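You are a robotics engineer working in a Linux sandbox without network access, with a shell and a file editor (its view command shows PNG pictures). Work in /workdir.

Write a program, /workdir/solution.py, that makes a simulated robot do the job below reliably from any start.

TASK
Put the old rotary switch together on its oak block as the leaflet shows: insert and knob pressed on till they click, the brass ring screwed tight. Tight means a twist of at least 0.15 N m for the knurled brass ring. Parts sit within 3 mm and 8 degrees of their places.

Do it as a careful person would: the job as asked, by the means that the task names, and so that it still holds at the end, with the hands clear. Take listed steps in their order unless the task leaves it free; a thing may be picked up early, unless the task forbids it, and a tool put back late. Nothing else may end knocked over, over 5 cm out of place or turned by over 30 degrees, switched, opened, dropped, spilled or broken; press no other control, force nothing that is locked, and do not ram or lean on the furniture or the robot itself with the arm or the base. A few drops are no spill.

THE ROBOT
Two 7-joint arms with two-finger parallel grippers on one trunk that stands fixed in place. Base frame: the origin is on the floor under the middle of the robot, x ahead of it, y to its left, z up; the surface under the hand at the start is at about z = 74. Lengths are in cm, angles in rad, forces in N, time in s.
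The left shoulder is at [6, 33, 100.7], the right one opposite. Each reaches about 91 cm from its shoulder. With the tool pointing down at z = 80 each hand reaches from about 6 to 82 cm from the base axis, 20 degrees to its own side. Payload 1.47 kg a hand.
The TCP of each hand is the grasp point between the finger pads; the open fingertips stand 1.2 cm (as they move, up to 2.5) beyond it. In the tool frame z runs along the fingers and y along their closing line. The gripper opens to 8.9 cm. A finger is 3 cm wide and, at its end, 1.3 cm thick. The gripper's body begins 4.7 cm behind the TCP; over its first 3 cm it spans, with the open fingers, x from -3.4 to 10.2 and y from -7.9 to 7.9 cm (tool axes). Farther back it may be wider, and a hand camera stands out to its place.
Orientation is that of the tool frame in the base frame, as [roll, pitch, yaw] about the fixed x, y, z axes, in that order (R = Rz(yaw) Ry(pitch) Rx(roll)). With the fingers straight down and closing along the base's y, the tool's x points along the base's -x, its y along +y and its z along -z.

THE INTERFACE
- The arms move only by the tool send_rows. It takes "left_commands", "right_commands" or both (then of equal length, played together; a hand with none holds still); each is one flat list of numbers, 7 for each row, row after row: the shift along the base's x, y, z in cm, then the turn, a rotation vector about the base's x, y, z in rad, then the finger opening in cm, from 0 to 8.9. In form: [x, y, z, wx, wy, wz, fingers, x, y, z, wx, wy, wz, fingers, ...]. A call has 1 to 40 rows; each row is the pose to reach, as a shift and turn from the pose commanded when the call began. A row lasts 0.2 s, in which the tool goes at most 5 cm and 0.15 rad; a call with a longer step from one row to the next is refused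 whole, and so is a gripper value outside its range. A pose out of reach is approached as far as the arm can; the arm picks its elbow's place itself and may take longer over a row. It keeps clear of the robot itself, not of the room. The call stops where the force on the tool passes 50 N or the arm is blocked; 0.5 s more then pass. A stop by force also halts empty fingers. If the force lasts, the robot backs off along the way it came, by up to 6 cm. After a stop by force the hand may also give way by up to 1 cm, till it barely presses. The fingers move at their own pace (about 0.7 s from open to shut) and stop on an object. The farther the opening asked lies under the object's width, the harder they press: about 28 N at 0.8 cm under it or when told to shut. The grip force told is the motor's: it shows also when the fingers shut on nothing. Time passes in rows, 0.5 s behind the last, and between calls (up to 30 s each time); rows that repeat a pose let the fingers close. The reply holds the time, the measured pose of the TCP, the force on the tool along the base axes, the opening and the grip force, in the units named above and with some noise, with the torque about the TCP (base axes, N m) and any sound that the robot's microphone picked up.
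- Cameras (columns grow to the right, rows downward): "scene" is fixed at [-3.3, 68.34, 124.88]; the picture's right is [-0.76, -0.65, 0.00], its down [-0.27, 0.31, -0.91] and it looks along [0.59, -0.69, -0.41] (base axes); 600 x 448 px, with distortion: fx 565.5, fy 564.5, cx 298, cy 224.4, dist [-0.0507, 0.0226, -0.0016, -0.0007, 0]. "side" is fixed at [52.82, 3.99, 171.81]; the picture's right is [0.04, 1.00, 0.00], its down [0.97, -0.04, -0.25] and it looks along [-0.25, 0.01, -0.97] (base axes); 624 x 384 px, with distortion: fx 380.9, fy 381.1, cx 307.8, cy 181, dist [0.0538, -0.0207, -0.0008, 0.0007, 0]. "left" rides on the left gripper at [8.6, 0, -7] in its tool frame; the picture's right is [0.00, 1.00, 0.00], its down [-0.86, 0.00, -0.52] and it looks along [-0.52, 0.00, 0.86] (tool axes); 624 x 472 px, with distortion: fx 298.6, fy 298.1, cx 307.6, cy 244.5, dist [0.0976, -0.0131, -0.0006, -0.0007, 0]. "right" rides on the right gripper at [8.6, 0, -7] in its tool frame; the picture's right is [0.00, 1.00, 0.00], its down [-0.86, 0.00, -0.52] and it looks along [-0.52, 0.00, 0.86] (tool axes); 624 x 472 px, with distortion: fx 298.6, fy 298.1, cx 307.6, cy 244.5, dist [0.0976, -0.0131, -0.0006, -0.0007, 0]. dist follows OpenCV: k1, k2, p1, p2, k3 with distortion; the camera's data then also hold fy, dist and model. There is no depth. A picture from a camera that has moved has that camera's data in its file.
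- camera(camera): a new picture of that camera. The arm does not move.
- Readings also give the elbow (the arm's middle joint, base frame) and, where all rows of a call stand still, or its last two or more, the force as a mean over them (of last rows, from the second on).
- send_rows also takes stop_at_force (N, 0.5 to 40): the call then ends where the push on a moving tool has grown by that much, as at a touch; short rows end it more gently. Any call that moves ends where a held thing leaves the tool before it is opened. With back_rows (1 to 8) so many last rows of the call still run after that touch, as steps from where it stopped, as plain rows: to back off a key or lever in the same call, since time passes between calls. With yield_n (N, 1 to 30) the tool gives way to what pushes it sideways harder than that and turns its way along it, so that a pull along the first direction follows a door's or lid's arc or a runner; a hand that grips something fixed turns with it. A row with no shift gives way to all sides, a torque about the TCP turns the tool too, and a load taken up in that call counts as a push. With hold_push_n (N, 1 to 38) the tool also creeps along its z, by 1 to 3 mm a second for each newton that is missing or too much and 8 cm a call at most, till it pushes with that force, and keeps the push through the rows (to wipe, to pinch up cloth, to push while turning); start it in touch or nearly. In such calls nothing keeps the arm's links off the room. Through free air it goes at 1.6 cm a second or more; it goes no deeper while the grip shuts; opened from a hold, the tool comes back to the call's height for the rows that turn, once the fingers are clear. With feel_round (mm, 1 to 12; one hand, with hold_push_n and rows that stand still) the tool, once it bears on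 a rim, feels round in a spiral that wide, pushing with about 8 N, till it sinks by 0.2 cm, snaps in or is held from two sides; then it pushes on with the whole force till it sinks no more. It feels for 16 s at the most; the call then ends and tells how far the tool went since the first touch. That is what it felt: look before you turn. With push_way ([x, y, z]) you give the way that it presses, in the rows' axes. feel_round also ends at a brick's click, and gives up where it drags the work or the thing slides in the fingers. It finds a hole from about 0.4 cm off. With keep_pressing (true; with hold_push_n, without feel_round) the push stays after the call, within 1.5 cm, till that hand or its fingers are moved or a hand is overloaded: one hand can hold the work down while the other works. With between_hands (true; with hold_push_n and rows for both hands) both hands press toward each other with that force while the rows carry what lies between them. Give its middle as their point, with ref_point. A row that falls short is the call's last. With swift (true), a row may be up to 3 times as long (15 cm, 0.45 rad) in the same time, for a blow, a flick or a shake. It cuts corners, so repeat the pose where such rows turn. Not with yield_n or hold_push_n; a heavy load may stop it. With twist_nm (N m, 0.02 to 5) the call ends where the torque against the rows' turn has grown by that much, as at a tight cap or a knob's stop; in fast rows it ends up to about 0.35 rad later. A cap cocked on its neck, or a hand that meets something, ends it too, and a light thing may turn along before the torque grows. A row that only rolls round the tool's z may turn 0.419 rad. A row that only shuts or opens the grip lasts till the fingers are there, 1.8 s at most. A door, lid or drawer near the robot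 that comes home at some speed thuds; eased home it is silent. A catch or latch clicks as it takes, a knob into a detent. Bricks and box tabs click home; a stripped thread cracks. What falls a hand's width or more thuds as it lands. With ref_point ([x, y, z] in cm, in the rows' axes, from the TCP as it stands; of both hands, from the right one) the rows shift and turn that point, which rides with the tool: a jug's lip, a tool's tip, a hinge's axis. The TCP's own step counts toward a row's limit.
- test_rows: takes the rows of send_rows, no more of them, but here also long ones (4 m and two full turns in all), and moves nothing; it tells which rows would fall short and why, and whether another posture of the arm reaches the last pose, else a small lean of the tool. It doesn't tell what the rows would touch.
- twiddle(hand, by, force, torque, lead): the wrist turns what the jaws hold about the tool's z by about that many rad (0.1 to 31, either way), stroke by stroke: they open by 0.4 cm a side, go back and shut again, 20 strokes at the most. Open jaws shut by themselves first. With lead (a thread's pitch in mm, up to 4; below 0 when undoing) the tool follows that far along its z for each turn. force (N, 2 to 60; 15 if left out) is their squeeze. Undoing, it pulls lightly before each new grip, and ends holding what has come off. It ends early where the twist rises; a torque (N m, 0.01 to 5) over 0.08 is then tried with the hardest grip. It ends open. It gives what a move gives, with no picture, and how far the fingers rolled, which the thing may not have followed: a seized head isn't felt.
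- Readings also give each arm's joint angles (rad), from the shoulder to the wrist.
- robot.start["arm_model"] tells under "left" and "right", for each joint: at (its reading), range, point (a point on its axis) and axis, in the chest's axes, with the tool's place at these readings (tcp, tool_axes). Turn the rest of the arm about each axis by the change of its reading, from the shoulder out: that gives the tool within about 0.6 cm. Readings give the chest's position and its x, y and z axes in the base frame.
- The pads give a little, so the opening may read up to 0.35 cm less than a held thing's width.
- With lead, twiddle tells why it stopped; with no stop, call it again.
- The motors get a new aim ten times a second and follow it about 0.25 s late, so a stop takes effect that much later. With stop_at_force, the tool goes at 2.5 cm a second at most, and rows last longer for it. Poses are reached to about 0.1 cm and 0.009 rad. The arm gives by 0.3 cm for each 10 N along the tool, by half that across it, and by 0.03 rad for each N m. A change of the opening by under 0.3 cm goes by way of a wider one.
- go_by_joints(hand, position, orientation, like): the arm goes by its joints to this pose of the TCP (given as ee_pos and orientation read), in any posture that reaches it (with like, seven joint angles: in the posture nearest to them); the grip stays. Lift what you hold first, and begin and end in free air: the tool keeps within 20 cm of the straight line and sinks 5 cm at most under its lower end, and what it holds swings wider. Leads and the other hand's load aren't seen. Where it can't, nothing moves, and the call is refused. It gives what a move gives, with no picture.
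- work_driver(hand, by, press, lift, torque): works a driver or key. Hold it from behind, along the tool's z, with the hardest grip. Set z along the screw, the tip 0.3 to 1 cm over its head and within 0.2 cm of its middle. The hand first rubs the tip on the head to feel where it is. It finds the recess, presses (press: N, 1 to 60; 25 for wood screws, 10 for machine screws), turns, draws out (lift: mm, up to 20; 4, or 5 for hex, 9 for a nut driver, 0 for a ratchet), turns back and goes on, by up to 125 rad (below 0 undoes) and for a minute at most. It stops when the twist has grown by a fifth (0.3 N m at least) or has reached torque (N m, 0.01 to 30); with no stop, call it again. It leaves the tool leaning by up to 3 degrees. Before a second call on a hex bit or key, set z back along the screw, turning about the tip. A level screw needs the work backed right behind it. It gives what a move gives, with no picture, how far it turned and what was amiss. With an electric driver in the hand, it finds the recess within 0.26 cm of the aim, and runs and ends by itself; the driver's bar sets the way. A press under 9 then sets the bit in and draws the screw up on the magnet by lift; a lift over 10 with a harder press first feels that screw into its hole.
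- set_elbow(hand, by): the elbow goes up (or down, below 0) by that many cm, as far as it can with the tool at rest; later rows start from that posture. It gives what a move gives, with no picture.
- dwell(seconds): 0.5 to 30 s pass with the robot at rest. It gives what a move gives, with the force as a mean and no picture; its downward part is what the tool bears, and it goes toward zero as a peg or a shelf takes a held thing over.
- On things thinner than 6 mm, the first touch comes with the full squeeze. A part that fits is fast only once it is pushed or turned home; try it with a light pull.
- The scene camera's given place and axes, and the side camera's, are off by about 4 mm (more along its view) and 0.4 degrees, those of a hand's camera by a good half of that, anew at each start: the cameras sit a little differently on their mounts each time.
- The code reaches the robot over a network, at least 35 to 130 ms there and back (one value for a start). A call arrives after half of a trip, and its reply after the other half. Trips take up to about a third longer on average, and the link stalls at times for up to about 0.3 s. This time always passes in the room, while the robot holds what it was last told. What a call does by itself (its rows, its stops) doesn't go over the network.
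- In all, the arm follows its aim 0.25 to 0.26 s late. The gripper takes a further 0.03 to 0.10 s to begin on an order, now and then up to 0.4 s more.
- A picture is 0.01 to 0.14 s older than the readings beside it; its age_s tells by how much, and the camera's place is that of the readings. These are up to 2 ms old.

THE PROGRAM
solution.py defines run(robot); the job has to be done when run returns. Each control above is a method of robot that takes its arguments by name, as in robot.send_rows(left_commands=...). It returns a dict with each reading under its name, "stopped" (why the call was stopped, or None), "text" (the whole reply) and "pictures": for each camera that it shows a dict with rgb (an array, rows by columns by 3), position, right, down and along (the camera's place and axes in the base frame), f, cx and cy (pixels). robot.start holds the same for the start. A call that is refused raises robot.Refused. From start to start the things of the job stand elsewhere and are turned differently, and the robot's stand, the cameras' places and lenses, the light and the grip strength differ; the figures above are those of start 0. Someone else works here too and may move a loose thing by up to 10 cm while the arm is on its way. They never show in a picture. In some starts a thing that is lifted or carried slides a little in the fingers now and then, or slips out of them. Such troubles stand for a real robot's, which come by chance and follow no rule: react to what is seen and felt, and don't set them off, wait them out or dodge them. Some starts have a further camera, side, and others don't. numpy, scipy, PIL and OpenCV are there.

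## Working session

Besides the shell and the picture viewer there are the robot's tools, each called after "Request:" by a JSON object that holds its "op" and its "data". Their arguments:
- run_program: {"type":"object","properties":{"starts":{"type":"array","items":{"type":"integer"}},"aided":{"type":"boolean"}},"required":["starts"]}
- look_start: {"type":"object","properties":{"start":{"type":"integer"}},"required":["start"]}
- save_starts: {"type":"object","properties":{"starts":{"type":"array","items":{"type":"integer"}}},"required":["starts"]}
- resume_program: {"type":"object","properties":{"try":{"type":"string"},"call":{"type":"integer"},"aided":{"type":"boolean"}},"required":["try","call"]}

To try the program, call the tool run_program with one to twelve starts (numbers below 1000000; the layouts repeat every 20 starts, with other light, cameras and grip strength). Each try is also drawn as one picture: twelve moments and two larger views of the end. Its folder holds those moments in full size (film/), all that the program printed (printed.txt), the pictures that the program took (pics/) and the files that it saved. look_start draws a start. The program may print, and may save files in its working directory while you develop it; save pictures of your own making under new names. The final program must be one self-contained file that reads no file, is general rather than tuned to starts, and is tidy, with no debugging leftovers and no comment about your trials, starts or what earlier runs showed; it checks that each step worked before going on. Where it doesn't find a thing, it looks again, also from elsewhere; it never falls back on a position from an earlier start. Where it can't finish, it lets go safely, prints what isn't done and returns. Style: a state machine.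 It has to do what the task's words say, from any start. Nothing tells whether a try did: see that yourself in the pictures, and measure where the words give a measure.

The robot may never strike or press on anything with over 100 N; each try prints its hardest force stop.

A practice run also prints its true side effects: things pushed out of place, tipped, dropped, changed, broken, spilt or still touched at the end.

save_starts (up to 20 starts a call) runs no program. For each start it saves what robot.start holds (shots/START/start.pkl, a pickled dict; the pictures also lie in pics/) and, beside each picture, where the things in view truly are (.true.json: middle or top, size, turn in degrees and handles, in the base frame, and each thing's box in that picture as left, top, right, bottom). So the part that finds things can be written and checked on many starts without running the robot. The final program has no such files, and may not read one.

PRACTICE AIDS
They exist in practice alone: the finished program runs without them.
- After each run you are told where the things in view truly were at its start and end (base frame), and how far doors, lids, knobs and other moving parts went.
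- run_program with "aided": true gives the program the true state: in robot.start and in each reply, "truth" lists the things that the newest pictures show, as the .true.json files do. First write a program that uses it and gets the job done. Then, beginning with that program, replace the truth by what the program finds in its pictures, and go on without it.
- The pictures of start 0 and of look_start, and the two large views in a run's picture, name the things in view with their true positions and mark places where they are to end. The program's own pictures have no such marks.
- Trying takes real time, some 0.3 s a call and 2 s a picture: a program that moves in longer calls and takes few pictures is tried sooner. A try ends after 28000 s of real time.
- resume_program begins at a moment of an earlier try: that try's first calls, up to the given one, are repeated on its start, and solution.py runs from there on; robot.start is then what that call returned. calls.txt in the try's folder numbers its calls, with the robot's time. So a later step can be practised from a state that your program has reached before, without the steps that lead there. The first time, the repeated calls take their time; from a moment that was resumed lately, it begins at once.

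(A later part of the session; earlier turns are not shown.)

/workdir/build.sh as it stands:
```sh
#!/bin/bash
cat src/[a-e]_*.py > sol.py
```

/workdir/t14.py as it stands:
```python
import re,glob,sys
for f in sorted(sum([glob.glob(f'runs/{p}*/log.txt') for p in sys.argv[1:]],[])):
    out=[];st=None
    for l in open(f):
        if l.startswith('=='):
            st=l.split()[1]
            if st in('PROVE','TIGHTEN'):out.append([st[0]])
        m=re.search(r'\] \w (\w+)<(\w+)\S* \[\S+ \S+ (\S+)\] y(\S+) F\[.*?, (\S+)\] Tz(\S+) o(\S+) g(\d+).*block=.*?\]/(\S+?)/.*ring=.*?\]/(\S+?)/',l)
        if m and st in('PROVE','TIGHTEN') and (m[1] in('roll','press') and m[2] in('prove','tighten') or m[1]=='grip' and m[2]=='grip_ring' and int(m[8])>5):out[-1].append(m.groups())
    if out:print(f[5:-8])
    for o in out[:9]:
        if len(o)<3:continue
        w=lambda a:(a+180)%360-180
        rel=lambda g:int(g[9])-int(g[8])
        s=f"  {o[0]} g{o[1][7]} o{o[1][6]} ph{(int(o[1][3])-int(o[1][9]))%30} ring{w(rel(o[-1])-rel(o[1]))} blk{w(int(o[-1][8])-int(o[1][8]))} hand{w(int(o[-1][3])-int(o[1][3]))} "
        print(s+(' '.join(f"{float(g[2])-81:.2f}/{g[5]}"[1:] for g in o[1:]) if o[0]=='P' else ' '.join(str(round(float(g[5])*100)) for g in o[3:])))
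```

Request:
{"op": "run_program", "data": {"starts": [312,313,314,315,316,317,318,319,320,321,322,323]}}

```text
start 312: the program ran to its end; ended at 446 s after 278 calls; force stops 0; side effects: none; picture: runs/048_start312/film.png
truly, at the start (base frame, cm): oak switch block middle [41.3, -16.4, 75.5], turned 61.0 degrees; round switch cover middle [48.2, -33.2, 75.3], turned 60.0 degrees; porcelain switch insert middle [55.4, -13.4, 76.4], turned 7.0 degrees; knurled brass ring middle [58.0, -4.2, 74.4], turned -102.0 degrees; cream wing knob middle [52.2, -5.6, 75.2], turned 131.0 degrees; switch leaflet middle [75.0, -6.9, 87.3], turned -92.0 degrees
truly, at the end (base frame, cm): oak switch block middle [41.5, -15.9, 75.5], turned 56.0 degrees; round switch cover middle [39.1, -19.5, 77.4], turned -15.0 degrees; porcelain switch insert middle [39.1, -19.5, 78.5], turned -125.0 degrees; knurled brass ring middle [39.1, -19.5, 79.2], turned -36.0 degrees; cream wing knob middle [39.1, -19.5, 81.0], turned -123.0 degrees; two-hole fuse cover middle [45.0, 46.0, 75.8], turned -8.0 degrees; porcelain fuse cap middle [59.0, 49.0, 75.6], turned 90.0 degrees
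insert: stopped in row 2 (right hand): the held thing left the tool; the commanded pose is now the measured one
The switch is put together.

start 313: the program ran to its end; ended at 428 s after 274 calls; force stops 0; side effects: none; picture: runs/048_start313/film.png
truly, at the start (base frame, cm): oak switch block middle [42.9, 10.8, 75.5], turned 121.0 degrees; round switch cover middle [34.2, -13.9, 75.3], turned -86.0 degrees; porcelain switch insert middle [56.1, 10.8, 76.4], turned -43.0 degrees; knurled brass ring middle [30.4, 11.0, 74.4], turned -23.0 degrees; cream wing knob middle [53.0, -13.3, 75.2], turned -33.0 degrees; switch leaflet middle [75.9, 9.1, 87.3], turned -76.0 degrees; two-hole fuse cover middle [40.0, 56.0, 75.8], turned -8.0 degrees
truly, at the end (base frame, cm): oak switch block middle [43.4, 10.1, 75.5], turned 111.0 degrees; round switch cover middle [44.9, 6.0, 77.4], turned 84.0 degrees; porcelain switch insert middle [44.9, 6.1, 78.5], turned -69.0 degrees; knurled brass ring middle [44.9, 6.1, 79.2], turned 74.0 degrees; cream wing knob middle [44.9, 6.1, 81.0], turned 111.0 degrees; two-hole fuse cover middle [40.0, 56.0, 75.8], turned -8.0 degrees
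The switch is put together.

start 314: the program ran to its end; ended at 998 s after 569 calls; force stops 0; side effects: none; picture: runs/048_start314/film.png
truly, at the start (base frame, cm): oak switch block middle [34.7, -40.1, 75.5], turned 1.0 degrees; round switch cover middle [27.9, -28.7, 75.3], turned 146.0 degrees; porcelain switch insert middle [32.1, 10.1, 76.4], turned 77.0 degrees; knurled brass ring middle [37.3, -10.5, 74.4], turned 154.0 degrees; cream wing knob middle [40.1, -19.1, 75.2], turned 10.0 degrees; switch leaflet middle [63.5, -16.6, 87.3], turned -75.0 degrees
truly, at the end (base frame, cm): oak switch block middle [34.6, -40.4, 75.5], turned -3.0 degrees; round switch cover middle [30.3, -40.1, 77.4], turned 15.0 degrees; porcelain switch insert middle [30.3, -40.2, 78.5], turned 175.0 degrees; knurled brass ring middle [30.3, -40.2, 79.2], turned 46.0 degrees; cream wing knob middle [30.3, -40.2, 81.0], turned -3.0 degrees; two-hole fuse cover middle [35.0, 41.0, 75.8], turned -8.0 degrees; porcelain fuse cap middle [49.0, 44.0, 75.6], turned 90.0 degrees
insert: stopped (right hand): the held thing left the tool; the commanded pose is now the measured one
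cover: out of reach
ring: stopped in row 3 (right hand): the held thing left the tool; the commanded pose is now the measured one
ring: the ring slides over its thread, so it is upside down
The switch is put together.

start 315: the program ran to its end; ended at 470 s after 301 calls; force stops 0; side effects: none; picture: runs/048_start315/film.png
truly, at the start (base frame, cm): oak switch block middle [43.4, 20.3, 75.5], turned -145.0 degrees; round switch cover middle [50.5, 0.1, 75.3], turned -108.0 degrees; porcelain switch insert middle [28.7, -0.9, 76.4], turned 119.0 degrees; knurled brass ring middle [26.1, 15.3, 74.4], turned -115.0 degrees; cream wing knob middle [35.4, -12.1, 75.2], turned -101.0 degrees; switch leaflet middle [70.0, 2.9, 87.3], turned -90.0 degrees; two-hole fuse cover middle [35.0, 56.0, 75.8], turned -8.0 degrees
truly, at the end (base frame, cm): oak switch block middle [43.6, 20.9, 75.5], turned -155.0 degrees; round switch cover middle [47.5, 22.8, 77.4], turned 178.0 degrees; porcelain switch insert middle [47.5, 22.8, 78.5], turned 24.0 degrees; knurled brass ring middle [47.5, 22.8, 79.2], turned -111.0 degrees; cream wing knob middle [47.5, 22.8, 81.0], turned 25.0 degrees
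ring: the fingers did not close on the ring
The switch is put together.

start 316: the program ran to its end; ended at 453 s after 282 calls; force stops 0; side effects: none; picture: runs/048_start316/film.png
truly, at the start (base frame, cm): oak switch block middle [33.1, 1.2, 75.5], turned -99.0 degrees; round switch cover middle [38.1, -18.9, 75.3], turned -172.0 degrees; porcelain switch insert middle [47.3, 8.0, 76.4], turned 35.0 degrees; knurled brass ring middle [32.2, 13.0, 74.4], turned 149.0 degrees; cream wing knob middle [42.1, -11.0, 75.2], turned 124.0 degrees; switch leaflet middle [69.9, -1.0, 87.3], turned -83.0 degrees; two-hole fuse cover middle [35.0, 46.0, 75.8], turned -8.0 degrees; porcelain fuse cap middle [49.0, 49.0, 75.6], turned 90.0 degrees
truly, at the end (base frame, cm): oak switch block middle [33.2, 1.8, 75.5], turned -107.0 degrees; round switch cover middle [34.5, 5.9, 77.4], turned -86.0 degrees; porcelain switch insert middle [34.5, 5.9, 78.5], turned 73.0 degrees; knurled brass ring middle [34.5, 5.9, 79.2], turned -165.0 degrees; cream wing knob middle [34.5, 5.9, 81.0], turned 73.0 degrees; two-hole fuse cover middle [35.0, 46.0, 75.8], turned -8.0 degrees; porcelain fuse cap middle [49.0, 49.0, 75.6], turned 90.0 degrees; slate fuse board middle [39.0, 67.0, 77.1], turned -92.0 degrees
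knob: the fingers did not close on the knob
The switch is put together.

start 317: the program ran to its end; ended at 379 s after 242 calls; force stops 0; side effects: none; picture: runs/048_start317/film.png
truly, at the start (base frame, cm): oak switch block middle [54.5, -13.3, 75.5], turned -26.0 degrees; round switch cover middle [39.6, -32.5, 75.3], turned -102.0 degrees; porcelain switch insert middle [53.0, 3.7, 76.4], turned -1.0 degrees; knurled brass ring middle [39.1, 6.5, 74.4], turned 97.0 degrees; cream wing knob middle [39.1, -8.2, 75.2], turned 145.0 degrees; switch leaflet middle [79.9, -1.9, 87.3], turned -101.0 degrees
truly, at the end (base frame, cm): oak switch block middle [54.8, -14.5, 75.5], turned -38.0 degrees; round switch cover middle [51.4, -11.8, 77.4], turned 179.0 degrees; porcelain switch insert middle [51.4, -11.9, 78.5], turned -40.0 degrees; knurled brass ring middle [51.4, -11.9, 79.2], turned -111.0 degrees; cream wing knob middle [51.4, -11.9, 81.0], turned 142.0 degrees; two-hole fuse cover middle [45.0, 46.0, 75.8], turned -8.0 degrees; porcelain fuse cap middle [59.0, 49.0, 75.6], turned 90.0 degrees
The switch is put together.

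start 318: the program ran to its end; ended at 465 s after 293 calls; force stops 0; side effects: none; picture: runs/048_start318/film.png
truly, at the start (base frame, cm): oak switch block middle [43.5, -15.7, 75.5], turned 73.0 degrees; round switch cover middle [31.7, -15.2, 75.3], turned 77.0 degrees; porcelain switch insert middle [37.5, 23.5, 76.4], turned 135.0 degrees; knurled brass ring middle [35.0, 7.9, 74.4], turned 155.0 degrees; cream wing knob middle [47.5, 8.3, 75.2], turned 3.0 degrees; switch leaflet middle [69.5, -2.7, 87.3], turned -94.0 degrees
truly, at the end (base frame, cm): oak switch block middle [42.6, -16.9, 75.5], turned 71.0 degrees; round switch cover middle [41.2, -21.0, 77.4], turned -22.0 degrees; porcelain switch insert middle [41.2, -21.0, 78.5], turned -110.0 degrees; knurled brass ring middle [41.2, -21.0, 79.2], turned -110.0 degrees; cream wing knob middle [41.2, -21.0, 81.0], turned -108.0 degrees
The switch is put together.

start 319: the program ran to its end; ended at 392 s after 246 calls; force stops 0; side effects: none; picture: runs/048_start319/film.png
truly, at the start (base frame, cm): oak switch block middle [43.6, -5.2, 75.5], turned -84.0 degrees; round switch cover middle [53.0, -3.5, 75.3], turned 0.0 degrees; porcelain switch insert middle [42.1, 11.8, 76.4], turned -132.0 degrees; knurled brass ring middle [56.2, -13.0, 74.4], turned 71.0 degrees; cream wing knob middle [32.3, -14.5, 75.2], turned 156.0 degrees; switch leaflet middle [73.2, -10.6, 87.3], turned -90.0 degrees
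truly, at the end (base frame, cm): oak switch block middle [43.3, -4.7, 75.5], turned -89.0 degrees; round switch cover middle [43.3, -0.4, 77.4], turned -79.0 degrees; porcelain switch insert middle [43.2, -0.4, 78.5], turned 91.0 degrees; knurled brass ring middle [43.2, -0.4, 79.2], turned -154.0 degrees; cream wing knob middle [43.2, -0.4, 81.0], turned -89.0 degrees; two-hole fuse cover middle [40.0, 46.0, 75.8], turned -8.0 degrees
The switch is put together.

start 320: the program ran to its end; ended at 526 s after 326 calls; force stops 0; side effects: none; picture: runs/048_start320/film.png
truly, at the start (base frame, cm): oak switch block middle [35.3, 6.5, 75.5], turned -89.0 degrees; round switch cover middle [47.0, -7.0, 75.3], turned -103.0 degrees; porcelain switch insert middle [27.0, 9.2, 76.4], turned 18.0 degrees; knurled brass ring middle [42.3, 6.8, 74.4], turned -22.0 degrees; cream wing knob middle [46.7, -18.6, 75.2], turned 126.0 degrees; switch leaflet middle [70.2, 11.7, 87.3], turned -81.0 degrees
truly, at the end (base frame, cm): oak switch block middle [36.3, 12.1, 75.5], turned -95.0 degrees; round switch cover middle [36.7, 16.4, 77.4], turned -171.0 degrees; porcelain switch insert middle [36.7, 16.4, 78.5], turned -97.0 degrees; knurled brass ring middle [36.7, 16.4, 79.2], turned 83.0 degrees; cream wing knob middle [36.7, 16.4, 81.0], turned -96.0 degrees; two-hole fuse cover middle [35.0, 56.0, 75.8], turned -8.0 degrees; porcelain fuse cap middle [49.0, 59.0, 75.6], turned 90.0 degrees
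insert: the pictures of the block disagree
ring: stopped in row 6 (right hand): the held thing left the tool; the commanded pose is now the measured one
The switch is put together.

start 321: the program ran to its end; ended at 404 s after 245 calls; force stops 0; side effects: none; picture: runs/048_start321/film.png
truly, at the start (base frame, cm): oak switch block middle [42.5, -4.0, 75.5], turned -29.0 degrees; round switch cover middle [41.9, -17.8, 75.3], turned -92.0 degrees; porcelain switch insert middle [38.7, 8.3, 76.4], turned -94.0 degrees; knurled brass ring middle [30.0, 0.0, 74.4], turned 71.0 degrees; cream wing knob middle [30.9, -14.9, 75.2], turned 178.0 degrees; switch leaflet middle [68.9, 8.2, 87.3], turned -94.0 degrees
truly, at the end (base frame, cm): oak switch block middle [42.7, -4.0, 75.5], turned -35.0 degrees; round switch cover middle [39.3, -1.6, 77.4], turned -154.0 degrees; porcelain switch insert middle [39.2, -1.5, 78.5], turned -36.0 degrees; knurled brass ring middle [39.2, -1.5, 79.2], turned 40.0 degrees; cream wing knob middle [39.2, -1.5, 81.0], turned 147.0 degrees; two-hole fuse cover middle [35.0, 56.0, 75.8], turned -8.0 degrees; porcelain fuse cap middle [49.0, 59.0, 75.6], turned 90.0 degrees
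The switch is put together.

start 322: the program ran to its end; ended at 480 s after 298 calls; force stops 0; side effects: none; picture: runs/048_start322/film.png
truly, at the start (base frame, cm): oak switch block middle [51.5, 5.6, 75.5], turned 68.0 degrees; round switch cover middle [45.4, -19.7, 75.3], turned 96.0 degrees; porcelain switch insert middle [39.6, -7.5, 76.4], turned 20.0 degrees; knurled brass ring middle [50.5, 21.0, 74.4], turned -42.0 degrees; cream wing knob middle [37.7, 2.4, 75.2], turned -109.0 degrees; two-hole fuse cover middle [45.0, 46.0, 75.8], turned -8.0 degrees; porcelain fuse cap middle [59.0, 49.0, 75.6], turned 90.0 degrees; switch leaflet middle [77.4, -6.1, 87.3], turned -80.0 degrees
truly, at the end (base frame, cm): oak switch block middle [51.6, 4.9, 75.5], turned 58.0 degrees; round switch cover middle [49.3, 1.3, 77.4], turned 22.0 degrees; porcelain switch insert middle [49.3, 1.3, 78.5], turned 58.0 degrees; knurled brass ring middle [49.3, 1.3, 79.2], turned 55.0 degrees; cream wing knob middle [49.3, 1.3, 81.0], turned 59.0 degrees; two-hole fuse cover middle [45.0, 46.0, 75.8], turned -8.0 degrees; porcelain fuse cap middle [59.0, 49.0, 75.6], turned 90.0 degrees
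ring: stopped (left hand): the held thing left the tool; the commanded pose is now the measured one
The switch is put together.

start 323: the program ran to its end; ended at 549 s after 344 calls; force stops 0; side effects: none; picture: runs/048_start323/film.png
truly, at the start (base frame, cm): oak switch block middle [51.4, -7.1, 75.5], turned -14.0 degrees; round switch cover middle [56.9, 6.7, 75.3], turned 157.0 degrees; porcelain switch insert middle [58.6, 24.4, 76.4], turned 143.0 degrees; knurled brass ring middle [31.3, 29.7, 74.4], turned -167.0 degrees; cream wing knob middle [37.6, -15.4, 75.2], turned -56.0 degrees; porcelain fuse cap middle [54.0, 59.0, 75.6], turned 90.0 degrees; two-hole fuse cover middle [40.0, 56.0, 75.8], turned -8.0 degrees; switch leaflet middle [75.4, 7.6, 87.3], turned -88.0 degrees
truly, at the end (base frame, cm): oak switch block middle [52.0, -7.7, 75.5], turned -19.0 degrees; round switch cover middle [47.9, -6.2, 77.4], turned -169.0 degrees; porcelain switch insert middle [47.9, -6.3, 78.5], turned -18.0 degrees; knurled brass ring middle [47.9, -6.3, 79.2], turned -44.0 degrees; cream wing knob middle [47.9, -6.3, 81.0], turned 161.0 degrees; two-hole fuse cover middle [40.0, 56.0, 75.8], turned -8.0 degrees; porcelain fuse cap middle [54.0, 59.0, 75.6], turned 90.0 degrees
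The switch is put together.
```

View /workdir/runs/048_start314/film.png

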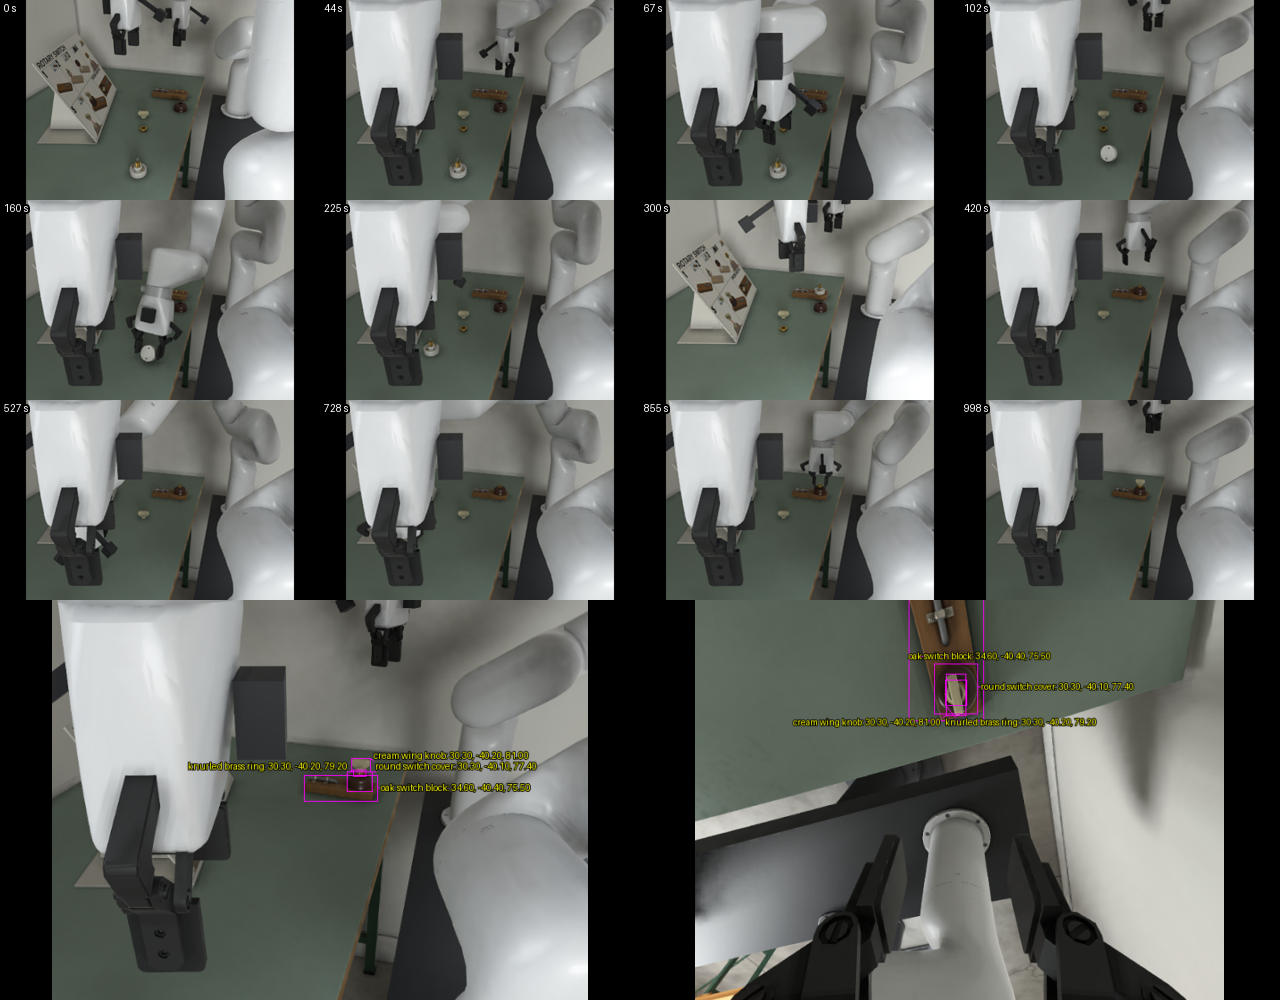

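```bash
cd /workdir && cp sol.py sol_048.py && cp -r src src_048 && rm -rf src_032 src_039; sed -i '/^TRIES=10/d' dev.py; find runs -type d -name pics -prune -exec rm -rf {} +; find runs -type d -name film -not -path 'runs/04[78]*' -prune -exec rm -rf {} +; cat mk.sh; du -sh . runs shots
```

```text
#!/bin/bash
cd /workdir; ./build.sh; cat sol.py dev.py $@ > solution.py; python -m py_compile solution.py
318M	.
```

```bash
cd /workdir && cmp sol.py solution.py && cmp sol.py sol_048.py && ls -d src* && tail -3 dev.py && ./mk.sh && wc -l solution.py
```

```text
src
src_048
    try:_run0(robot)
    except Exception:print(traceback.format_exc()[-1200:])
    J=JOB[0];print('sounds',dict(J.sounds),'real',round(time.time()-t),'sim',max(h.reading['time'] for h in J.hands),'pics',NPIC[0])
1604 solution.py
```

Request:
{"op": "run_program", "data": {"starts": [400,401,402,403,404,405,406,407,408,409,410,411], "aided": true}}

```text
start 400: the program ran to its end; ended at 442 s after 279 calls; force stops 0; side effects: none; picture: runs/049_start400/film.png
truly, at the start (base frame, cm): oak switch block middle [35.3, 6.5, 75.5], turned -89.0 degrees; round switch cover middle [47.0, -7.0, 75.3], turned -103.0 degrees; porcelain switch insert middle [27.0, 9.2, 76.4], turned 18.0 degrees; knurled brass ring middle [42.3, 6.8, 74.4], turned -22.0 degrees; cream wing knob middle [46.7, -18.6, 75.2], turned 126.0 degrees; switch leaflet middle [70.2, 11.7, 87.3], turned -81.0 degrees
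truly, at the end (base frame, cm): oak switch block middle [35.6, 6.6, 75.5], turned -97.0 degrees; round switch cover middle [36.1, 10.9, 77.4], turned -174.0 degrees; porcelain switch insert middle [36.1, 10.9, 78.5], turned -97.0 degrees; knurled brass ring middle [36.1, 10.9, 79.2], turned 58.0 degrees; cream wing knob middle [36.1, 10.9, 81.0], turned -97.0 degrees; two-hole fuse cover middle [35.0, 56.0, 75.8], turned -8.0 degrees; porcelain fuse cap middle [49.0, 59.0, 75.6], turned 90.0 degrees
ring: the fingers did not close on the ring
The switch is put together.
sounds {'heard': 3, 'snap': 3, 'pop': 1} real 640 sim 442.4 pics 58

start 401: the program ran to its end; ended at 470 s after 294 calls; force stops 0; side effects: none; picture: runs/049_start401/film.png
truly, at the start (base frame, cm): oak switch block middle [42.5, -4.0, 75.5], turned -29.0 degrees; round switch cover middle [41.9, -17.8, 75.3], turned -92.0 degrees; porcelain switch insert middle [38.7, 8.3, 76.4], turned -94.0 degrees; knurled brass ring middle [30.0, 0.0, 74.4], turned 71.0 degrees; cream wing knob middle [30.9, -14.9, 75.2], turned 178.0 degrees; switch leaflet middle [68.9, 8.2, 87.3], turned -94.0 degrees
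truly, at the end (base frame, cm): oak switch block middle [43.8, -10.9, 75.5], turned -31.0 degrees; round switch cover middle [40.2, -8.7, 77.4], turned -148.0 degrees; porcelain switch insert middle [40.2, -8.7, 78.5], turned 149.0 degrees; knurled brass ring middle [40.2, -8.7, 79.2], turned 21.0 degrees; cream wing knob middle [40.2, -8.7, 81.0], turned 149.0 degrees; two-hole fuse cover middle [35.0, 56.0, 75.8], turned -8.0 degrees
insert: the pictures of the block disagree
The switch is put together.
sounds {'heard': 2, 'snap': 2} real 691 sim 470.4 pics 63

start 402: the program ran to its end; ended at 591 s after 369 calls; force stops 0; side effects: none; picture: runs/049_start402/film.png
truly, at the start (base frame, cm): oak switch block middle [51.5, 5.6, 75.5], turned 68.0 degrees; round switch cover middle [45.4, -19.7, 75.3], turned 96.0 degrees; porcelain switch insert middle [39.6, -7.5, 76.4], turned 20.0 degrees; knurled brass ring middle [50.5, 21.0, 74.4], turned -42.0 degrees; cream wing knob middle [37.7, 2.4, 75.2], turned -109.0 degrees; two-hole fuse cover middle [45.0, 46.0, 75.8], turned -8.0 degrees; switch leaflet middle [77.4, -6.1, 87.3], turned -80.0 degrees; porcelain fuse cap middle [59.0, 49.0, 75.6], turned 90.0 degrees
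truly, at the end (base frame, cm): oak switch block middle [52.0, 5.3, 75.5], turned 61.0 degrees; round switch cover middle [49.9, 1.5, 77.4], turned 55.0 degrees; porcelain switch insert middle [49.9, 1.5, 78.5], turned -118.0 degrees; knurled brass ring middle [49.9, 1.5, 79.2], turned 47.0 degrees; cream wing knob middle [49.9, 1.5, 81.0], turned 62.0 degrees; two-hole fuse cover middle [45.0, 46.0, 75.8], turned -8.0 degrees
insert: stopped (left hand): the held thing left the tool; the commanded pose is now the measured one
insert: stopped in row 1 (left hand): the held thing left the tool; the commanded pose is now the measured one
cover: stopped in row 5 (left hand): the held thing left the tool; the commanded pose is now the measured one
ring: stopped (left hand): the held thing left the tool; the commanded pose is now the measured one
The switch is put together.
sounds {'heard': 2, 'snap': 2} real 833 sim 591.2 pics 84

start 403: the program ran to its end; ended at 430 s after 267 calls; force stops 0; side effects: none; picture: runs/049_start403/film.png
truly, at the start (base frame, cm): oak switch block middle [51.4, -7.1, 75.5], turned -14.0 degrees; round switch cover middle [56.9, 6.7, 75.3], turned 157.0 degrees; porcelain switch insert middle [58.6, 24.4, 76.4], turned 143.0 degrees; knurled brass ring middle [31.3, 29.7, 74.4], turned -167.0 degrees; cream wing knob middle [37.6, -15.4, 75.2], turned -56.0 degrees; switch leaflet middle [75.4, 7.6, 87.3], turned -88.0 degrees; two-hole fuse cover middle [40.0, 56.0, 75.8], turned -8.0 degrees; porcelain fuse cap middle [54.0, 59.0, 75.6], turned 90.0 degrees
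truly, at the end (base frame, cm): oak switch block middle [51.0, -8.9, 75.5], turned -26.0 degrees; round switch cover middle [47.1, -7.0, 77.4], turned 34.0 degrees; porcelain switch insert middle [47.1, -7.0, 78.5], turned -27.0 degrees; knurled brass ring middle [47.1, -7.0, 79.2], turned -6.0 degrees; cream wing knob middle [47.1, -7.0, 81.0], turned 155.0 degrees; two-hole fuse cover middle [40.0, 56.0, 75.8], turned -8.0 degrees; porcelain fuse cap middle [54.0, 59.0, 75.6], turned 90.0 degrees
The switch is put together.
sounds {'heard': 4, 'snap': 3, 'pop': 1} real 652 sim 429.6 pics 50

start 404: the program ran to its end; ended at 453 s after 277 calls; force stops 0; side effects: none; picture: runs/049_start404/film.png
truly, at the start (base frame, cm): oak switch block middle [53.2, -14.9, 75.5], turned -80.0 degrees; round switch cover middle [42.0, -36.2, 75.3], turned -94.0 degrees; porcelain switch insert middle [36.2, -7.8, 76.4], turned -18.0 degrees; knurled brass ring middle [36.3, 6.7, 74.4], turned 171.0 degrees; cream wing knob middle [41.4, -16.7, 75.2], turned 142.0 degrees; switch leaflet middle [72.8, -8.0, 87.3], turned -100.0 degrees
truly, at the end (base frame, cm): oak switch block middle [52.9, -15.4, 75.5], turned -92.0 degrees; round switch cover middle [53.1, -11.1, 77.4], turned -17.0 degrees; porcelain switch insert middle [53.1, -11.1, 78.5], turned -92.0 degrees; knurled brass ring middle [53.1, -11.1, 79.2], turned -113.0 degrees; cream wing knob middle [53.1, -11.1, 81.0], turned -92.0 degrees; two-hole fuse cover middle [40.0, 41.0, 75.8], turned -8.0 degrees; porcelain fuse cap middle [54.0, 44.0, 75.6], turned 90.0 degrees; slate fuse board middle [44.0, 62.0, 77.1], turned -92.0 degrees
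The switch is put together.
sounds {'heard': 2, 'snap': 2} real 679 sim 452.8 pics 53

start 405: the program ran to its end; ended at 445 s after 263 calls; force stops 0; side effects: none; picture: runs/049_start405/film.png
truly, at the start (base frame, cm): oak switch block middle [31.6, -6.4, 75.5], turned -83.0 degrees; round switch cover middle [33.4, -22.8, 75.3], turned -30.0 degrees; porcelain switch insert middle [40.5, -0.9, 76.4], turned 131.0 degrees; knurled brass ring middle [49.9, -24.6, 74.4], turned -104.0 degrees; cream wing knob middle [39.9, -10.0, 75.2], turned -92.0 degrees; switch leaflet middle [64.1, 1.0, 87.3], turned -93.0 degrees
truly, at the end (base frame, cm): oak switch block middle [31.6, -6.5, 75.5], turned -91.0 degrees; round switch cover middle [31.7, -2.2, 77.4], turned 52.0 degrees; porcelain switch insert middle [31.6, -2.2, 78.5], turned 90.0 degrees; knurled brass ring middle [31.6, -2.2, 79.2], turned -102.0 degrees; cream wing knob middle [31.6, -2.2, 81.0], turned -92.0 degrees; two-hole fuse cover middle [35.0, 46.0, 75.8], turned -8.0 degrees; porcelain fuse cap middle [49.0, 49.0, 75.6], turned 90.0 degrees; slate fuse board middle [39.0, 67.0, 77.1], turned -92.0 degrees
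insert: the insert is not in sight
The switch is put together.
sounds {'heard': 2, 'snap': 2} real 650 sim 445.4 pics 54

start 406: the program ran to its end; ended at 470 s after 286 calls; force stops 0; side effects: none; picture: runs/049_start406/film.png
truly, at the start (base frame, cm): oak switch block middle [40.6, -6.4, 75.5], turned 101.0 degrees; round switch cover middle [44.7, -26.3, 75.3], turned -176.0 degrees; porcelain switch insert middle [52.1, 5.0, 76.4], turned 90.0 degrees; knurled brass ring middle [51.7, -17.2, 74.4], turned 51.0 degrees; cream wing knob middle [53.0, -24.1, 75.2], turned -178.0 degrees; switch leaflet middle [69.2, -21.2, 87.3], turned -83.0 degrees
truly, at the end (base frame, cm): oak switch block middle [41.5, -6.9, 75.5], turned 96.0 degrees; round switch cover middle [41.9, -11.1, 77.4], turned 141.0 degrees; porcelain switch insert middle [41.9, -11.1, 78.5], turned 96.0 degrees; knurled brass ring middle [41.9, -11.1, 79.2], turned -15.0 degrees; cream wing knob middle [41.9, -11.1, 81.0], turned 96.0 degrees; two-hole fuse cover middle [40.0, 41.0, 75.8], turned -8.0 degrees; porcelain fuse cap middle [54.0, 44.0, 75.6], turned 90.0 degrees
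The switch is put together.
sounds {'heard': 2, 'snap': 2} real 668 sim 469.9 pics 55

start 407: the program ran to its end; ended at 453 s after 283 calls; force stops 0; side effects: none; picture: runs/049_start407/film.png
truly, at the start (base frame, cm): oak switch block middle [47.7, -9.1, 75.5], turned 65.0 degrees; round switch cover middle [46.6, -24.7, 75.3], turned -19.0 degrees; porcelain switch insert middle [41.4, 6.0, 76.4], turned -90.0 degrees; knurled brass ring middle [52.1, 4.0, 74.4], turned 2.0 degrees; cream wing knob middle [31.3, -1.5, 75.2], turned -6.0 degrees; switch leaflet middle [73.2, 5.9, 87.3], turned -94.0 degrees; two-hole fuse cover middle [40.0, 46.0, 75.8], turned -8.0 degrees; porcelain fuse cap middle [54.0, 49.0, 75.6], turned 90.0 degrees
truly, at the end (base frame, cm): oak switch block middle [48.2, -9.2, 75.5], turned 61.0 degrees; round switch cover middle [46.1, -13.0, 77.4], turned -102.0 degrees; porcelain switch insert middle [46.1, -13.0, 78.5], turned -119.0 degrees; knurled brass ring middle [46.1, -13.0, 79.2], turned -172.0 degrees; cream wing knob middle [46.1, -13.0, 81.0], turned -119.0 degrees; two-hole fuse cover middle [40.0, 46.0, 75.8], turned -8.0 degrees; porcelain fuse cap middle [54.0, 49.0, 75.6], turned 90.0 degrees; slate fuse board middle [44.0, 67.0, 77.1], turned -92.0 degrees
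knob: stopped (right hand): the held thing left the tool; the commanded pose is now the measured one
The switch is put together.
sounds {'heard': 4, 'snap': 3, 'thud': 1, 'pop': 1} real 655 sim 453.0 pics 58

start 408: the program ran to its end; ended at 670 s after 398 calls; force stops 0; side effects: none; picture: runs/049_start408/film.png
truly, at the start (base frame, cm): oak switch block middle [38.9, -19.6, 75.5], turned 52.0 degrees; round switch cover middle [46.6, 1.2, 75.3], turned 136.0 degrees; porcelain switch insert middle [38.3, 13.8, 76.4], turned -161.0 degrees; knurled brass ring middle [57.4, 21.6, 74.4], turned -32.0 degrees; cream wing knob middle [38.7, 0.2, 75.2], turned -114.0 degrees; switch leaflet middle [72.6, 8.3, 87.3], turned -87.0 degrees
truly, at the end (base frame, cm): oak switch block middle [45.1, -27.3, 75.5], turned 39.0 degrees; round switch cover middle [41.8, -30.0, 77.4], turned 150.0 degrees; porcelain switch insert middle [41.7, -30.0, 78.5], turned 39.0 degrees; knurled brass ring middle [41.7, -30.0, 79.2], turned 49.0 degrees; cream wing knob middle [41.7, -30.0, 81.0], turned -141.0 degrees; two-hole fuse cover middle [40.0, 61.0, 75.8], turned -8.0 degrees
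insert: the pictures of the block disagree
insert: the insert did not go on
The switch is put together.
sounds {'heard': 2, 'snap': 2} real 897 sim 670.4 pics 82

start 409: the program ran to its end; ended at 406 s after 245 calls; force stops 0; side effects: none; picture: runs/049_start409/film.png
truly, at the start (base frame, cm): oak switch block middle [53.3, 4.1, 75.5], turned -139.0 degrees; round switch cover middle [39.1, -5.8, 75.3], turned -75.0 degrees; porcelain switch insert middle [37.2, 3.8, 76.4], turned 124.0 degrees; knurled brass ring middle [31.4, -11.6, 74.4], turned -177.0 degrees; cream wing knob middle [30.7, -0.3, 75.2], turned 97.0 degrees; switch leaflet middle [74.5, -8.2, 87.3], turned -95.0 degrees
truly, at the end (base frame, cm): oak switch block middle [53.0, 3.9, 75.5], turned -144.0 degrees; round switch cover middle [56.5, 6.4, 77.4], turned -138.0 degrees; porcelain switch insert middle [56.5, 6.4, 78.5], turned 36.0 degrees; knurled brass ring middle [56.5, 6.4, 79.2], turned 58.0 degrees; cream wing knob middle [56.5, 6.4, 81.0], turned -144.0 degrees; two-hole fuse cover middle [40.0, 51.0, 75.8], turned -8.0 degrees
The switch is put together.
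sounds {'heard': 3, 'snap': 3, 'pop': 1} real 605 sim 405.7 pics 50

start 410: the program ran to its end; ended at 517 s after 300 calls; force stops 0; side effects: none; picture: runs/049_start410/film.png
truly, at the start (base frame, cm): oak switch block middle [35.2, -3.7, 75.5], turned 163.0 degrees; round switch cover middle [28.5, -18.2, 75.3], turned 52.0 degrees; porcelain switch insert middle [52.9, 12.6, 76.4], turned 77.0 degrees; knurled brass ring middle [44.9, -18.7, 74.4], turned 39.0 degrees; cream wing knob middle [52.2, -18.3, 75.2], turned 146.0 degrees; switch leaflet middle [71.0, -4.8, 87.3], turned -86.0 degrees
truly, at the end (base frame, cm): oak switch block middle [36.4, -8.5, 75.5], turned 161.0 degrees; round switch cover middle [40.4, -9.8, 77.4], turned 102.0 degrees; porcelain switch insert middle [40.4, -9.9, 78.5], turned 161.0 degrees; knurled brass ring middle [40.4, -9.9, 79.2], turned 159.0 degrees; cream wing knob middle [40.4, -9.9, 81.0], turned 161.0 degrees
insert: the pictures of the block disagree
The switch is put together.
sounds {'heard': 2, 'snap': 2} real 703 sim 517.1 pics 62

start 411: the program ran to its end; ended at 500 s after 303 calls; force stops 0; side effects: none; picture: runs/049_start411/film.png
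truly, at the start (base frame, cm): oak switch block middle [39.4, -37.8, 75.5], turned -130.0 degrees; round switch cover middle [53.1, -19.1, 75.3], turned -27.0 degrees; porcelain switch insert middle [41.6, -15.6, 76.4], turned -44.0 degrees; knurled brass ring middle [47.9, -7.2, 74.4], turned 8.0 degrees; cream wing knob middle [66.2, -32.2, 75.2], turned 37.0 degrees; switch leaflet middle [73.1, -3.1, 87.3], turned -98.0 degrees
truly, at the end (base frame, cm): oak switch block middle [39.0, -37.8, 75.5], turned -140.0 degrees; round switch cover middle [42.3, -35.0, 77.4], turned -133.0 degrees; porcelain switch insert middle [42.3, -35.0, 78.5], turned 41.0 degrees; knurled brass ring middle [42.3, -35.0, 79.2], turned 58.0 degrees; cream wing knob middle [42.3, -35.0, 81.0], turned 41.0 degrees; two-hole fuse cover middle [40.0, 41.0, 75.8], turned -8.0 degrees; porcelain fuse cap middle [54.0, 44.0, 75.6], turned 90.0 degrees
The switch is put together.
sounds {'heard': 3, 'snap': 3, 'pop': 1} real 711 sim 500.4 pics 58
```

```bash
cd /workdir && find runs -type d -name pics -prune -exec rm -rf {} +; n=$(grep -n 'did not go on' runs/049_start408/log.txt | cut -d: -f1); awk -v n=$n 'NR>n-62 && NR<n+3' runs/049_start408/log.txt | sed -E 's/ E\[[^]]*\]//; s/, /,/g; s/ Tz\S+//; s/ j-?[0-9.]+//; s/the commanded pose.*//' | grep -v 'swing<' | cut -c1-215
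```

```text
  LOOK v020 look_round<calibrate
  [136] r move<rise [40.74,-31.08,85.98] y-124 F[0.7,-0.1,0.2] o8.87 g0 block=[41.76,-29.64,74.0]/45/0 insert=[38.3,13.8,74.0]/-161/0 
  [143] r move<travel [42.11,-28.85,80.93] y59 F[-0.3,-0.3,-0.6] o8.87 g0 block=[41.76,-29.64,74.0]/45/0 insert=[38.3,13.8,74.0]/-161/0 
  LOOK v021 look_round<calibrate
  SEE search block True [0.98] <[41.52,-29.68,74.0] 44.7>  err=[-0.24,-0.04,0.0]/-0
  SEE search block True [0.99] <[41.93,-29.62,74.0] 44.8>  err=[0.17,0.02,0.0]/-0
  FIT calibrate block 1.0 <[41.73,-29.65,74.0] 44.8> [ 0.12  0.2  -0.49] 6
== LOCATE insert clicks 0 turns 0.00
== GRASP insert clicks 0 turns 0.00
  [146] r grip<grasp [42.12,-28.85,80.94] y59 F[-0.5,0.3,-0.1] o6.58 g0 block=[41.76,-29.64,74.0]/45/0 insert=[38.3,13.8,74.0]/-161/0 
  [147] r move<rise [42.11,-28.62,86.12] y59 F[0.8,-0.4,-0.1] o6.58 g0 block=[41.76,-29.64,74.0]/45/0 insert=[38.3,13.8,74.0]/-161/0 
  LOOK v022 sight<grasp
  SEE search insert True [0.97] <[38.28,13.77,74.0] 19.1>  err=[-0.02,-0.03,-0.0]/0
== GRASP insert clicks 0 turns 0.00
  [154] r grip<grasp [38.23,13.78,88.0] y125 F[0.4,0.0,-0.2] o6.58 g0 block=[41.76,-29.64,74.0]/45/0 insert=[38.3,13.8,74.0]/-161/0 
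  LOOK v023 sight<grasp
  SEE search insert True [0.97] <[38.25,13.78,74.0] 18.9>  err=[-0.05,-0.02,-0.0]/-0
  [157] r move<grasp [38.26,13.69,83.16] y126 F[0.0,-0.4,0.7] o6.58 g0 block=[41.76,-29.64,74.0]/45/0 insert=[38.3,13.8,74.0]/-161/0 
  LOOK v024 sight<grasp
  SEE search insert True [0.98] <[38.25,13.82,74.0] 18.9>  err=[-0.05,0.02,0.0]/-0
  [161] r move<grasp [38.26,13.82,76.57] y126 F[-0.5,-0.4,0.0] o6.58 g0 block=[41.76,-29.64,74.0]/45/0 insert=[38.3,13.8,74.0]/-161/0 inhand=[0.03,-0.02,2.57] 
  LOOK v025 grasp<<module>
  SEE follow insert True [0.88] <[38.25,13.81,74.0] 19.0>  err=[-0.05,0.01,0.0]/0
  [163] r grip<grasp [38.27,13.8,76.57] y126 F[1.1,0.1,-0.8] o4.57 g24 block=[41.76,-29.64,74.0]/45/0 insert=[38.3,13.8,74.0]/-161/0 inhand=[0.03,-0.01,2.57] 
  [165] r move<rise [38.31,13.86,77.99] y126 F[0.7,-0.2,-0.5] o4.57 g23 block=[41.76,-29.64,74.0]/45/0 insert=[38.3,13.9,75.4]/-161/0 inhand=[-0.03,-0.01,2.59] 
  [167] r move<rise [38.27,13.93,86.08] y126 F[0.2,0.1,-1.3] o4.57 g23 block=[41.76,-29.64,74.0]/45/0 insert=[38.3,13.9,83.5]/-161/0 inhand=[0.05,-0.01,2.58] 
== LOCATE insert clicks 0 turns 0.00
== ALIGN insert clicks 0 turns 0.00
  [177] r move<align [41.86,-29.7,82.72] y-28 F[0.5,0.4,0.2] o4.57 g23 block=[41.76,-29.64,74.0]/45/0 insert=[41.9,-29.7,80.2]/45/0 inhand=[-0.04,0.01,2.52] 
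  LOOK v026 align<<module>
  FIT measure_held insert 0.88 <[41.87,-29.7,80.21] -135.4>
  FIT measure_held insert 0.56 <[41.88,-29.69,79.77] -137.3>
  FIT measure_held insert 0.5 <[41.87,-29.71,79.42] -136.6>
  FIT measure_held insert 0.49 <[41.89,-29.68,78.96] -143.6>
  HELD <[-0.01,-0.0,2.51] 107.1>
  SEE search block True [0.98] <[41.74,-29.67,74.0] 44.8>  err=[-0.02,-0.03,0.0]/-0
  [179] r move<align [41.66,-29.62,80.1] y-28 F[0.6,-1.4,-0.8] o4.57 g23 block=[41.76,-29.64,74.0]/45/0 insert=[41.7,-29.6,77.5]/45/0 inhand=[-0.03,0.03,2.6] 
  LOOK v027 align<<module>
  FIT measure_held insert 0.88 <[41.67,-29.62,77.59] -135.0>
  FIT measure_held insert 0.56 <[41.67,-29.62,77.21] -138.9>
  FIT measure_held insert 0.56 <[41.66,-29.63,76.83] -137.0>
  FIT measure_held insert 0.46 <[41.66,-29.63,76.46] -143.2>
  HELD <[-0.01,-0.01,2.51] 107.1>
  SEE search block True [0.99] <[41.74,-29.66,74.0] 44.8>  err=[-0.02,-0.02,0.0]/-0
  [181] r move<align [41.67,-29.62,80.09] y-28 F[-0.7,-0.6,-0.7] o4.57 g23 block=[41.76,-29.64,74.0]/45/0 insert=[41.7,-29.6,77.5]/45/0 inhand=[-0.02,0.02,2.59] 
  [182] r move<settle [41.67,-29.62,80.09] y-28 F[-0.2,-0.1,-0.8] o4.57 g23 block=[41.76,-29.64,74.0]/45/0 insert=[41.7,-29.6,77.5]/45/0 inhand=[-0.02,0.02,2.59] 
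  [183] r move<settle [41.71,-29.66,80.06] y-28 F[-0.3,-0.2,-0.2] o4.57 g23 block=[41.76,-29.64,74.0]/45/0 insert=[41.7,-29.6,77.5]/45/0 inhand=[0.05,0.06,2.56] 
== SEAT insert clicks 0 turns 0.00
  [185] r move<seat [41.86,-29.77,79.65] y-28 F[-0.2,0.4,0.3] o4.57 g22 block=[41.76,-29.64,74.0]/45/0 insert=[41.9,-29.8,77.1]/45/0 inhand=[-0.04,0.0,2.55] | stopped in row 5 (right hand): the force on the tool cha
  [187] r move<seat [41.86,-29.77,79.64] y-28 F[-2.4,0.0,8.4] o4.57 g23 block=[41.76,-29.64,74.0]/45/0 insert=[41.9,-29.8,77.1]/45/0 inhand=[-0.04,-0.0,2.54] 
!! insert: the insert did not go on
== RECOVER insert clicks 0 turns 0.00
  [189] r move<rise [41.62,-29.97,87.09] y-28 F[0.5,0.2,-0.6] o4.57 g23 block=[41.76,-29.64,74.0]/45/0 insert=[41.6,-30.0,84.5]/45/0 inhand=[0.01,-0.03,2.59] 
```

```bash
cd /workdir && for s in 400 403 407 409 411; do echo == $s; awk '/^==/{st=$2" "$3} /heard/{print st, $0}' runs/049_start$s/log.txt | sed -E 's/ E\[[^]]*\]//; s/, /,/g; s/ j-?[0-9.]+//; s/ block=.*\|/ |/; s/stopped in row[^:]*:[^h]*//' | cut -c1-200; done; python t14.py 049 | cut -c1-200
```

```text
== 400
SEAT insert   [94] r move<seat [35.26,10.83,78.79] y35 F[-0.8,-1.8,5.1] Tz-0.04 o4.57 g28 | heard: snap
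SEAT knob   [403] r move<seat [36.05,10.85,83.24] y83 F[1.0,-0.1,-1.3] Tz0.0 o0.99 g28 | heard: snap,pop he force on the tool changed by as much as was asked
CHECK check   [429] r move<press_on [36.09,11.05,81.03] y84 F[0.5,0.9,-0.3] Tz-0.02 o3.6 g0 | heard: snap he force on the tool changed by as much as was asked
CHECK check !! sounds {'heard': 3,'snap': 3,'pop': 1} real 640 sim 442.4 pics 58
== 403
SEAT insert   [113] l move<seat [47.3,-5.96,78.7] y-120 F[0.4,-0.8,2.5] Tz0.01 o4.55 g28 | heard: snap
SCREW screw   [220] l roll<screw [47.2,-6.37,81.47] y16 F[0.9,-1.2,2.5] Tz-0.03 o2.52 g28 | heard: pop
SCREW screw   [266] l roll<screw [47.2,-6.64,81.52] y16 F[-2.2,1.4,2.9] Tz-0.01 o2.49 g28 | heard: snap
SEAT knob   [388] l move<seat [47.06,-6.99,83.21] y-25 F[-0.2,0.3,-0.1] Tz-0.03 o0.98 g28 | heard: snap he force on the tool changed by as much as was asked
CHECK check !! sounds {'heard': 4,'snap': 3,'pop': 1} real 652 sim 429.6 pics 50
== 407
SEAT insert   [103] r move<seat [45.85,-12.98,78.69] y-43 F[0.0,0.1,-2.0] Tz0.0 o4.55 g28 | heard: snap he force on the tool changed by as much as was asked
ALIGN knob   [366] r swing<travel [35.73,-4.93,86.19] y-95 F[-0.9,0.4,0.2] Tz-0.02 o0.01 g22 | heard: thud stopped (right hand): the held thing left the tool
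SEAT knob   [427] r move<seat [46.1,-12.98,83.38] y-119 F[1.4,-0.7,-1.5] Tz0.01 o0.97 g28 | heard: snap,pop he force on the tool changed by as much as was asked
CHECK check   [443] r move<press_on [46.2,-12.93,81.06] y-119 F[0.2,0.6,1.1] Tz0.01 o3.57 g1 | heard: snap he force on the tool changed by as much as was asked
CHECK check !! sounds {'heard': 4,'snap': 3,'thud': 1,'pop': 1} real 655 sim 453.0 pics 58
== 409
SEAT insert   [90] l move<seat [56.46,7.01,79.37] y163 F[0.3,-0.4,-1.4] Tz0.0 o4.57 g27 | heard: snap he force on the tool changed by as much as was asked
SEAT knob   [369] l move<seat [56.53,6.42,83.24] y36 F[0.6,-0.7,0.9] Tz0.02 o1.0 g28 | heard: snap,pop he force on the tool changed by as much as was asked
CHECK check   [393] l move<press_on [56.5,6.33,81.05] y36 F[-0.1,0.5,-0.4] Tz0.01 o3.58 g0 | heard: snap he force on the tool changed by as much as was asked
CHECK check !! sounds {'heard': 3,'snap': 3,'pop': 1} real 605 sim 405.7 pics 50
== 411
SEAT insert   [98] r move<seat [42.09,-34.49,78.65] y175 F[-0.2,0.9,2.5] Tz0.0 o4.55 g22 | heard: snap
SEAT knob   [464] r move<seat [42.32,-34.99,83.3] y41 F[-0.4,-0.3,-0.7] Tz0.0 o1.01 g22 | heard: snap,pop he force on the tool changed by as much as was asked
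CHECK check   [489] r move<press_on [42.34,-35.01,81.12] y40 F[0.6,0.3,0.7] Tz0.02 o3.59 g0 | heard: snap he force on the tool changed by as much as was asked
CHECK check !! sounds {'heard': 3,'snap': 3,'pop': 1} real 711 sim 500.4 pics 58
049_start400
  T g28 o2.52 ph12 ring-131 blk-2 hand-131 5 4 8 4 7 6 8 6 8 11 8 9 12 9 11 20 17 19 17 21 17 19 22
  P g28 o2.53 ph19 ring0 blk-1 hand-9 .62/0.02 .61/-0.07 .57/0.05 .51/0.11 .47/0.2 .45/0.21
049_start401
  T g27 o2.51 ph12 ring-120 blk-2 hand-120 3 5 1 0 7 8 6 4 8 9 7 12 17 10 13 16 18 18 19 21 23
  P g27 o2.57 ph19 ring1 blk-1 hand-11 .69/0.0 .66/-0.06 .63/0.06 .59/0.13 .55/0.16 .47/0.21 .43/0.18
049_start402
  T g28 o2.51 ph13 ring-111 blk0 hand-109 3 5 4 5 5 6 10 10 5 6 7 7 8 17 23 19 18 19 22
  P g28 o2.57 ph19 ring-1 blk-3 hand-13 .59/-0.05 .58/-0.05 .53/-0.01 .50/0.06 .47/0.15 .45/0.16 .43/0.25 .37/0.17
049_start403
  T g28 o2.55 ph11 ring-127 blk-1 hand-125 2 3 12 5 11 5 10 7 9 9 9 13 12 15 8 16 20 21 18 19 17 19
  P g28 o2.54 ph18 ring-1 blk-1 hand-9 .69/-0.02 .70/-0.08 .67/0.11 .63/0.13 .59/0.2 .58/0.19
049_start404
  T g20 o2.58 ph10 ring-121 blk-2 hand-120 7 5 4 8 7 10 7 8 6 11 9 10 14 13 11 25 17 22 18 20 25
  P g21 o2.55 ph19 ring0 blk0 hand-16 .66/0.02 .66/-0.04 .62/0.06 .56/0.08 .52/0.15 .47/0.14 .40/0.14 .34/0.06 .28/0.11
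  P g21 o2.53 ph19 ring-1 blk-2 hand-12 .78/-0.03 .77/-0.04 .74/0.02 .73/0.08 .71/0.18 .66/0.16 .65/0.18
049_start405
  T g28 o2.59 ph6 ring-113 blk-1 hand-109 5 2 3 9 5 3 8 9 7 9 5 8 9 17 26 23 18 20 27
  P g28 o2.52 ph16 ring-1 blk-1 hand-7 .65/-0.02 .64/0.01 .63/0.12 .61/0.21 .59/0.25
049_start406
  T g28 o2.56 ph8 ring-126 blk0 hand-120 2 2 5 6 7 12 9 10 7 9 10 15 15 17 17 20 17 22 23 22 27
  P g28 o2.5 ph18 ring0 blk-2 hand-9 .62/0.02 .62/-0.03 .61/0.09 .58/0.16 .54/0.17 .51/0.22
049_start407
  T g28 o2.6 ph27 ring-110 blk0 hand-114 2 7 5 7 9 7 8 10 9 17 6 15 19 8 12 22 21 17 22 20
  P g28 o2.59 ph28 ring-1 blk0 hand-16 .72/0.01 .71/0.02 .69/0.07 .65/0.06 .63/0.04 .59/-0.02 .55/0.05 .52/0.18 .49/0.19
049_start408
  T g22 o2.53 ph11 ring-122 blk-1 hand-119 6 7 8 11 6 4 9 8 9 12 6 11 12 10 24 16 17 18 20 24 25
  P g23 o2.59 ph19 ring0 blk-2 hand-11 .67/-0.05 .64/-0.07 .62/0.05 .55/0.09 .52/0.16 .50/0.19 .46/0.19
049_start409
  T g28 o2.55 ph12 ring-109 blk-2 hand-108 2 2 3 6 4 7 7 8 6 15 8 10 12 11 24 18 22 22 21
  P g28 o2.58 ph19 ring0 blk-1 hand-9 .59/-0.03 .60/-0.03 .57/0.04 .54/0.1 .51/0.18 .48/0.23
049_start410
  T g28 o2.56 ph9 ring-103 blk0 hand-97 5 0 1 7 6 10 6 3 10 9 9 17 20 21 25 21 18
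  P g28 o2.55 ph20 ring0 blk-3 hand-11 .66/0.01 .66/-0.07 .61/0.06 .59/0.12 .56/0.13 .56/0.18 .53/0.19
049_start411
  T g21 o2.54 ph10 ring-133 blk-2 hand-131 5 4 8 5 8 7 10 7 9 14 7 9 10 12 13 13 18 17 15 20 25 19 26
  P g22 o2.52 ph17 ring0 blk-2 hand-18 .67/-0.02 .63/-0.06 .61/0.05 .56/0.11 .53/0.13 .45/0.17 .40/0.13 .34/0.12 .29/0.09 .23/0.13
  P g22 o2.54 ph18 ring0 blk-2 hand-9 .61/0.05 .60/-0.05 .59/0.07 .57/0.12 .55/0.19 .54/0.2
```

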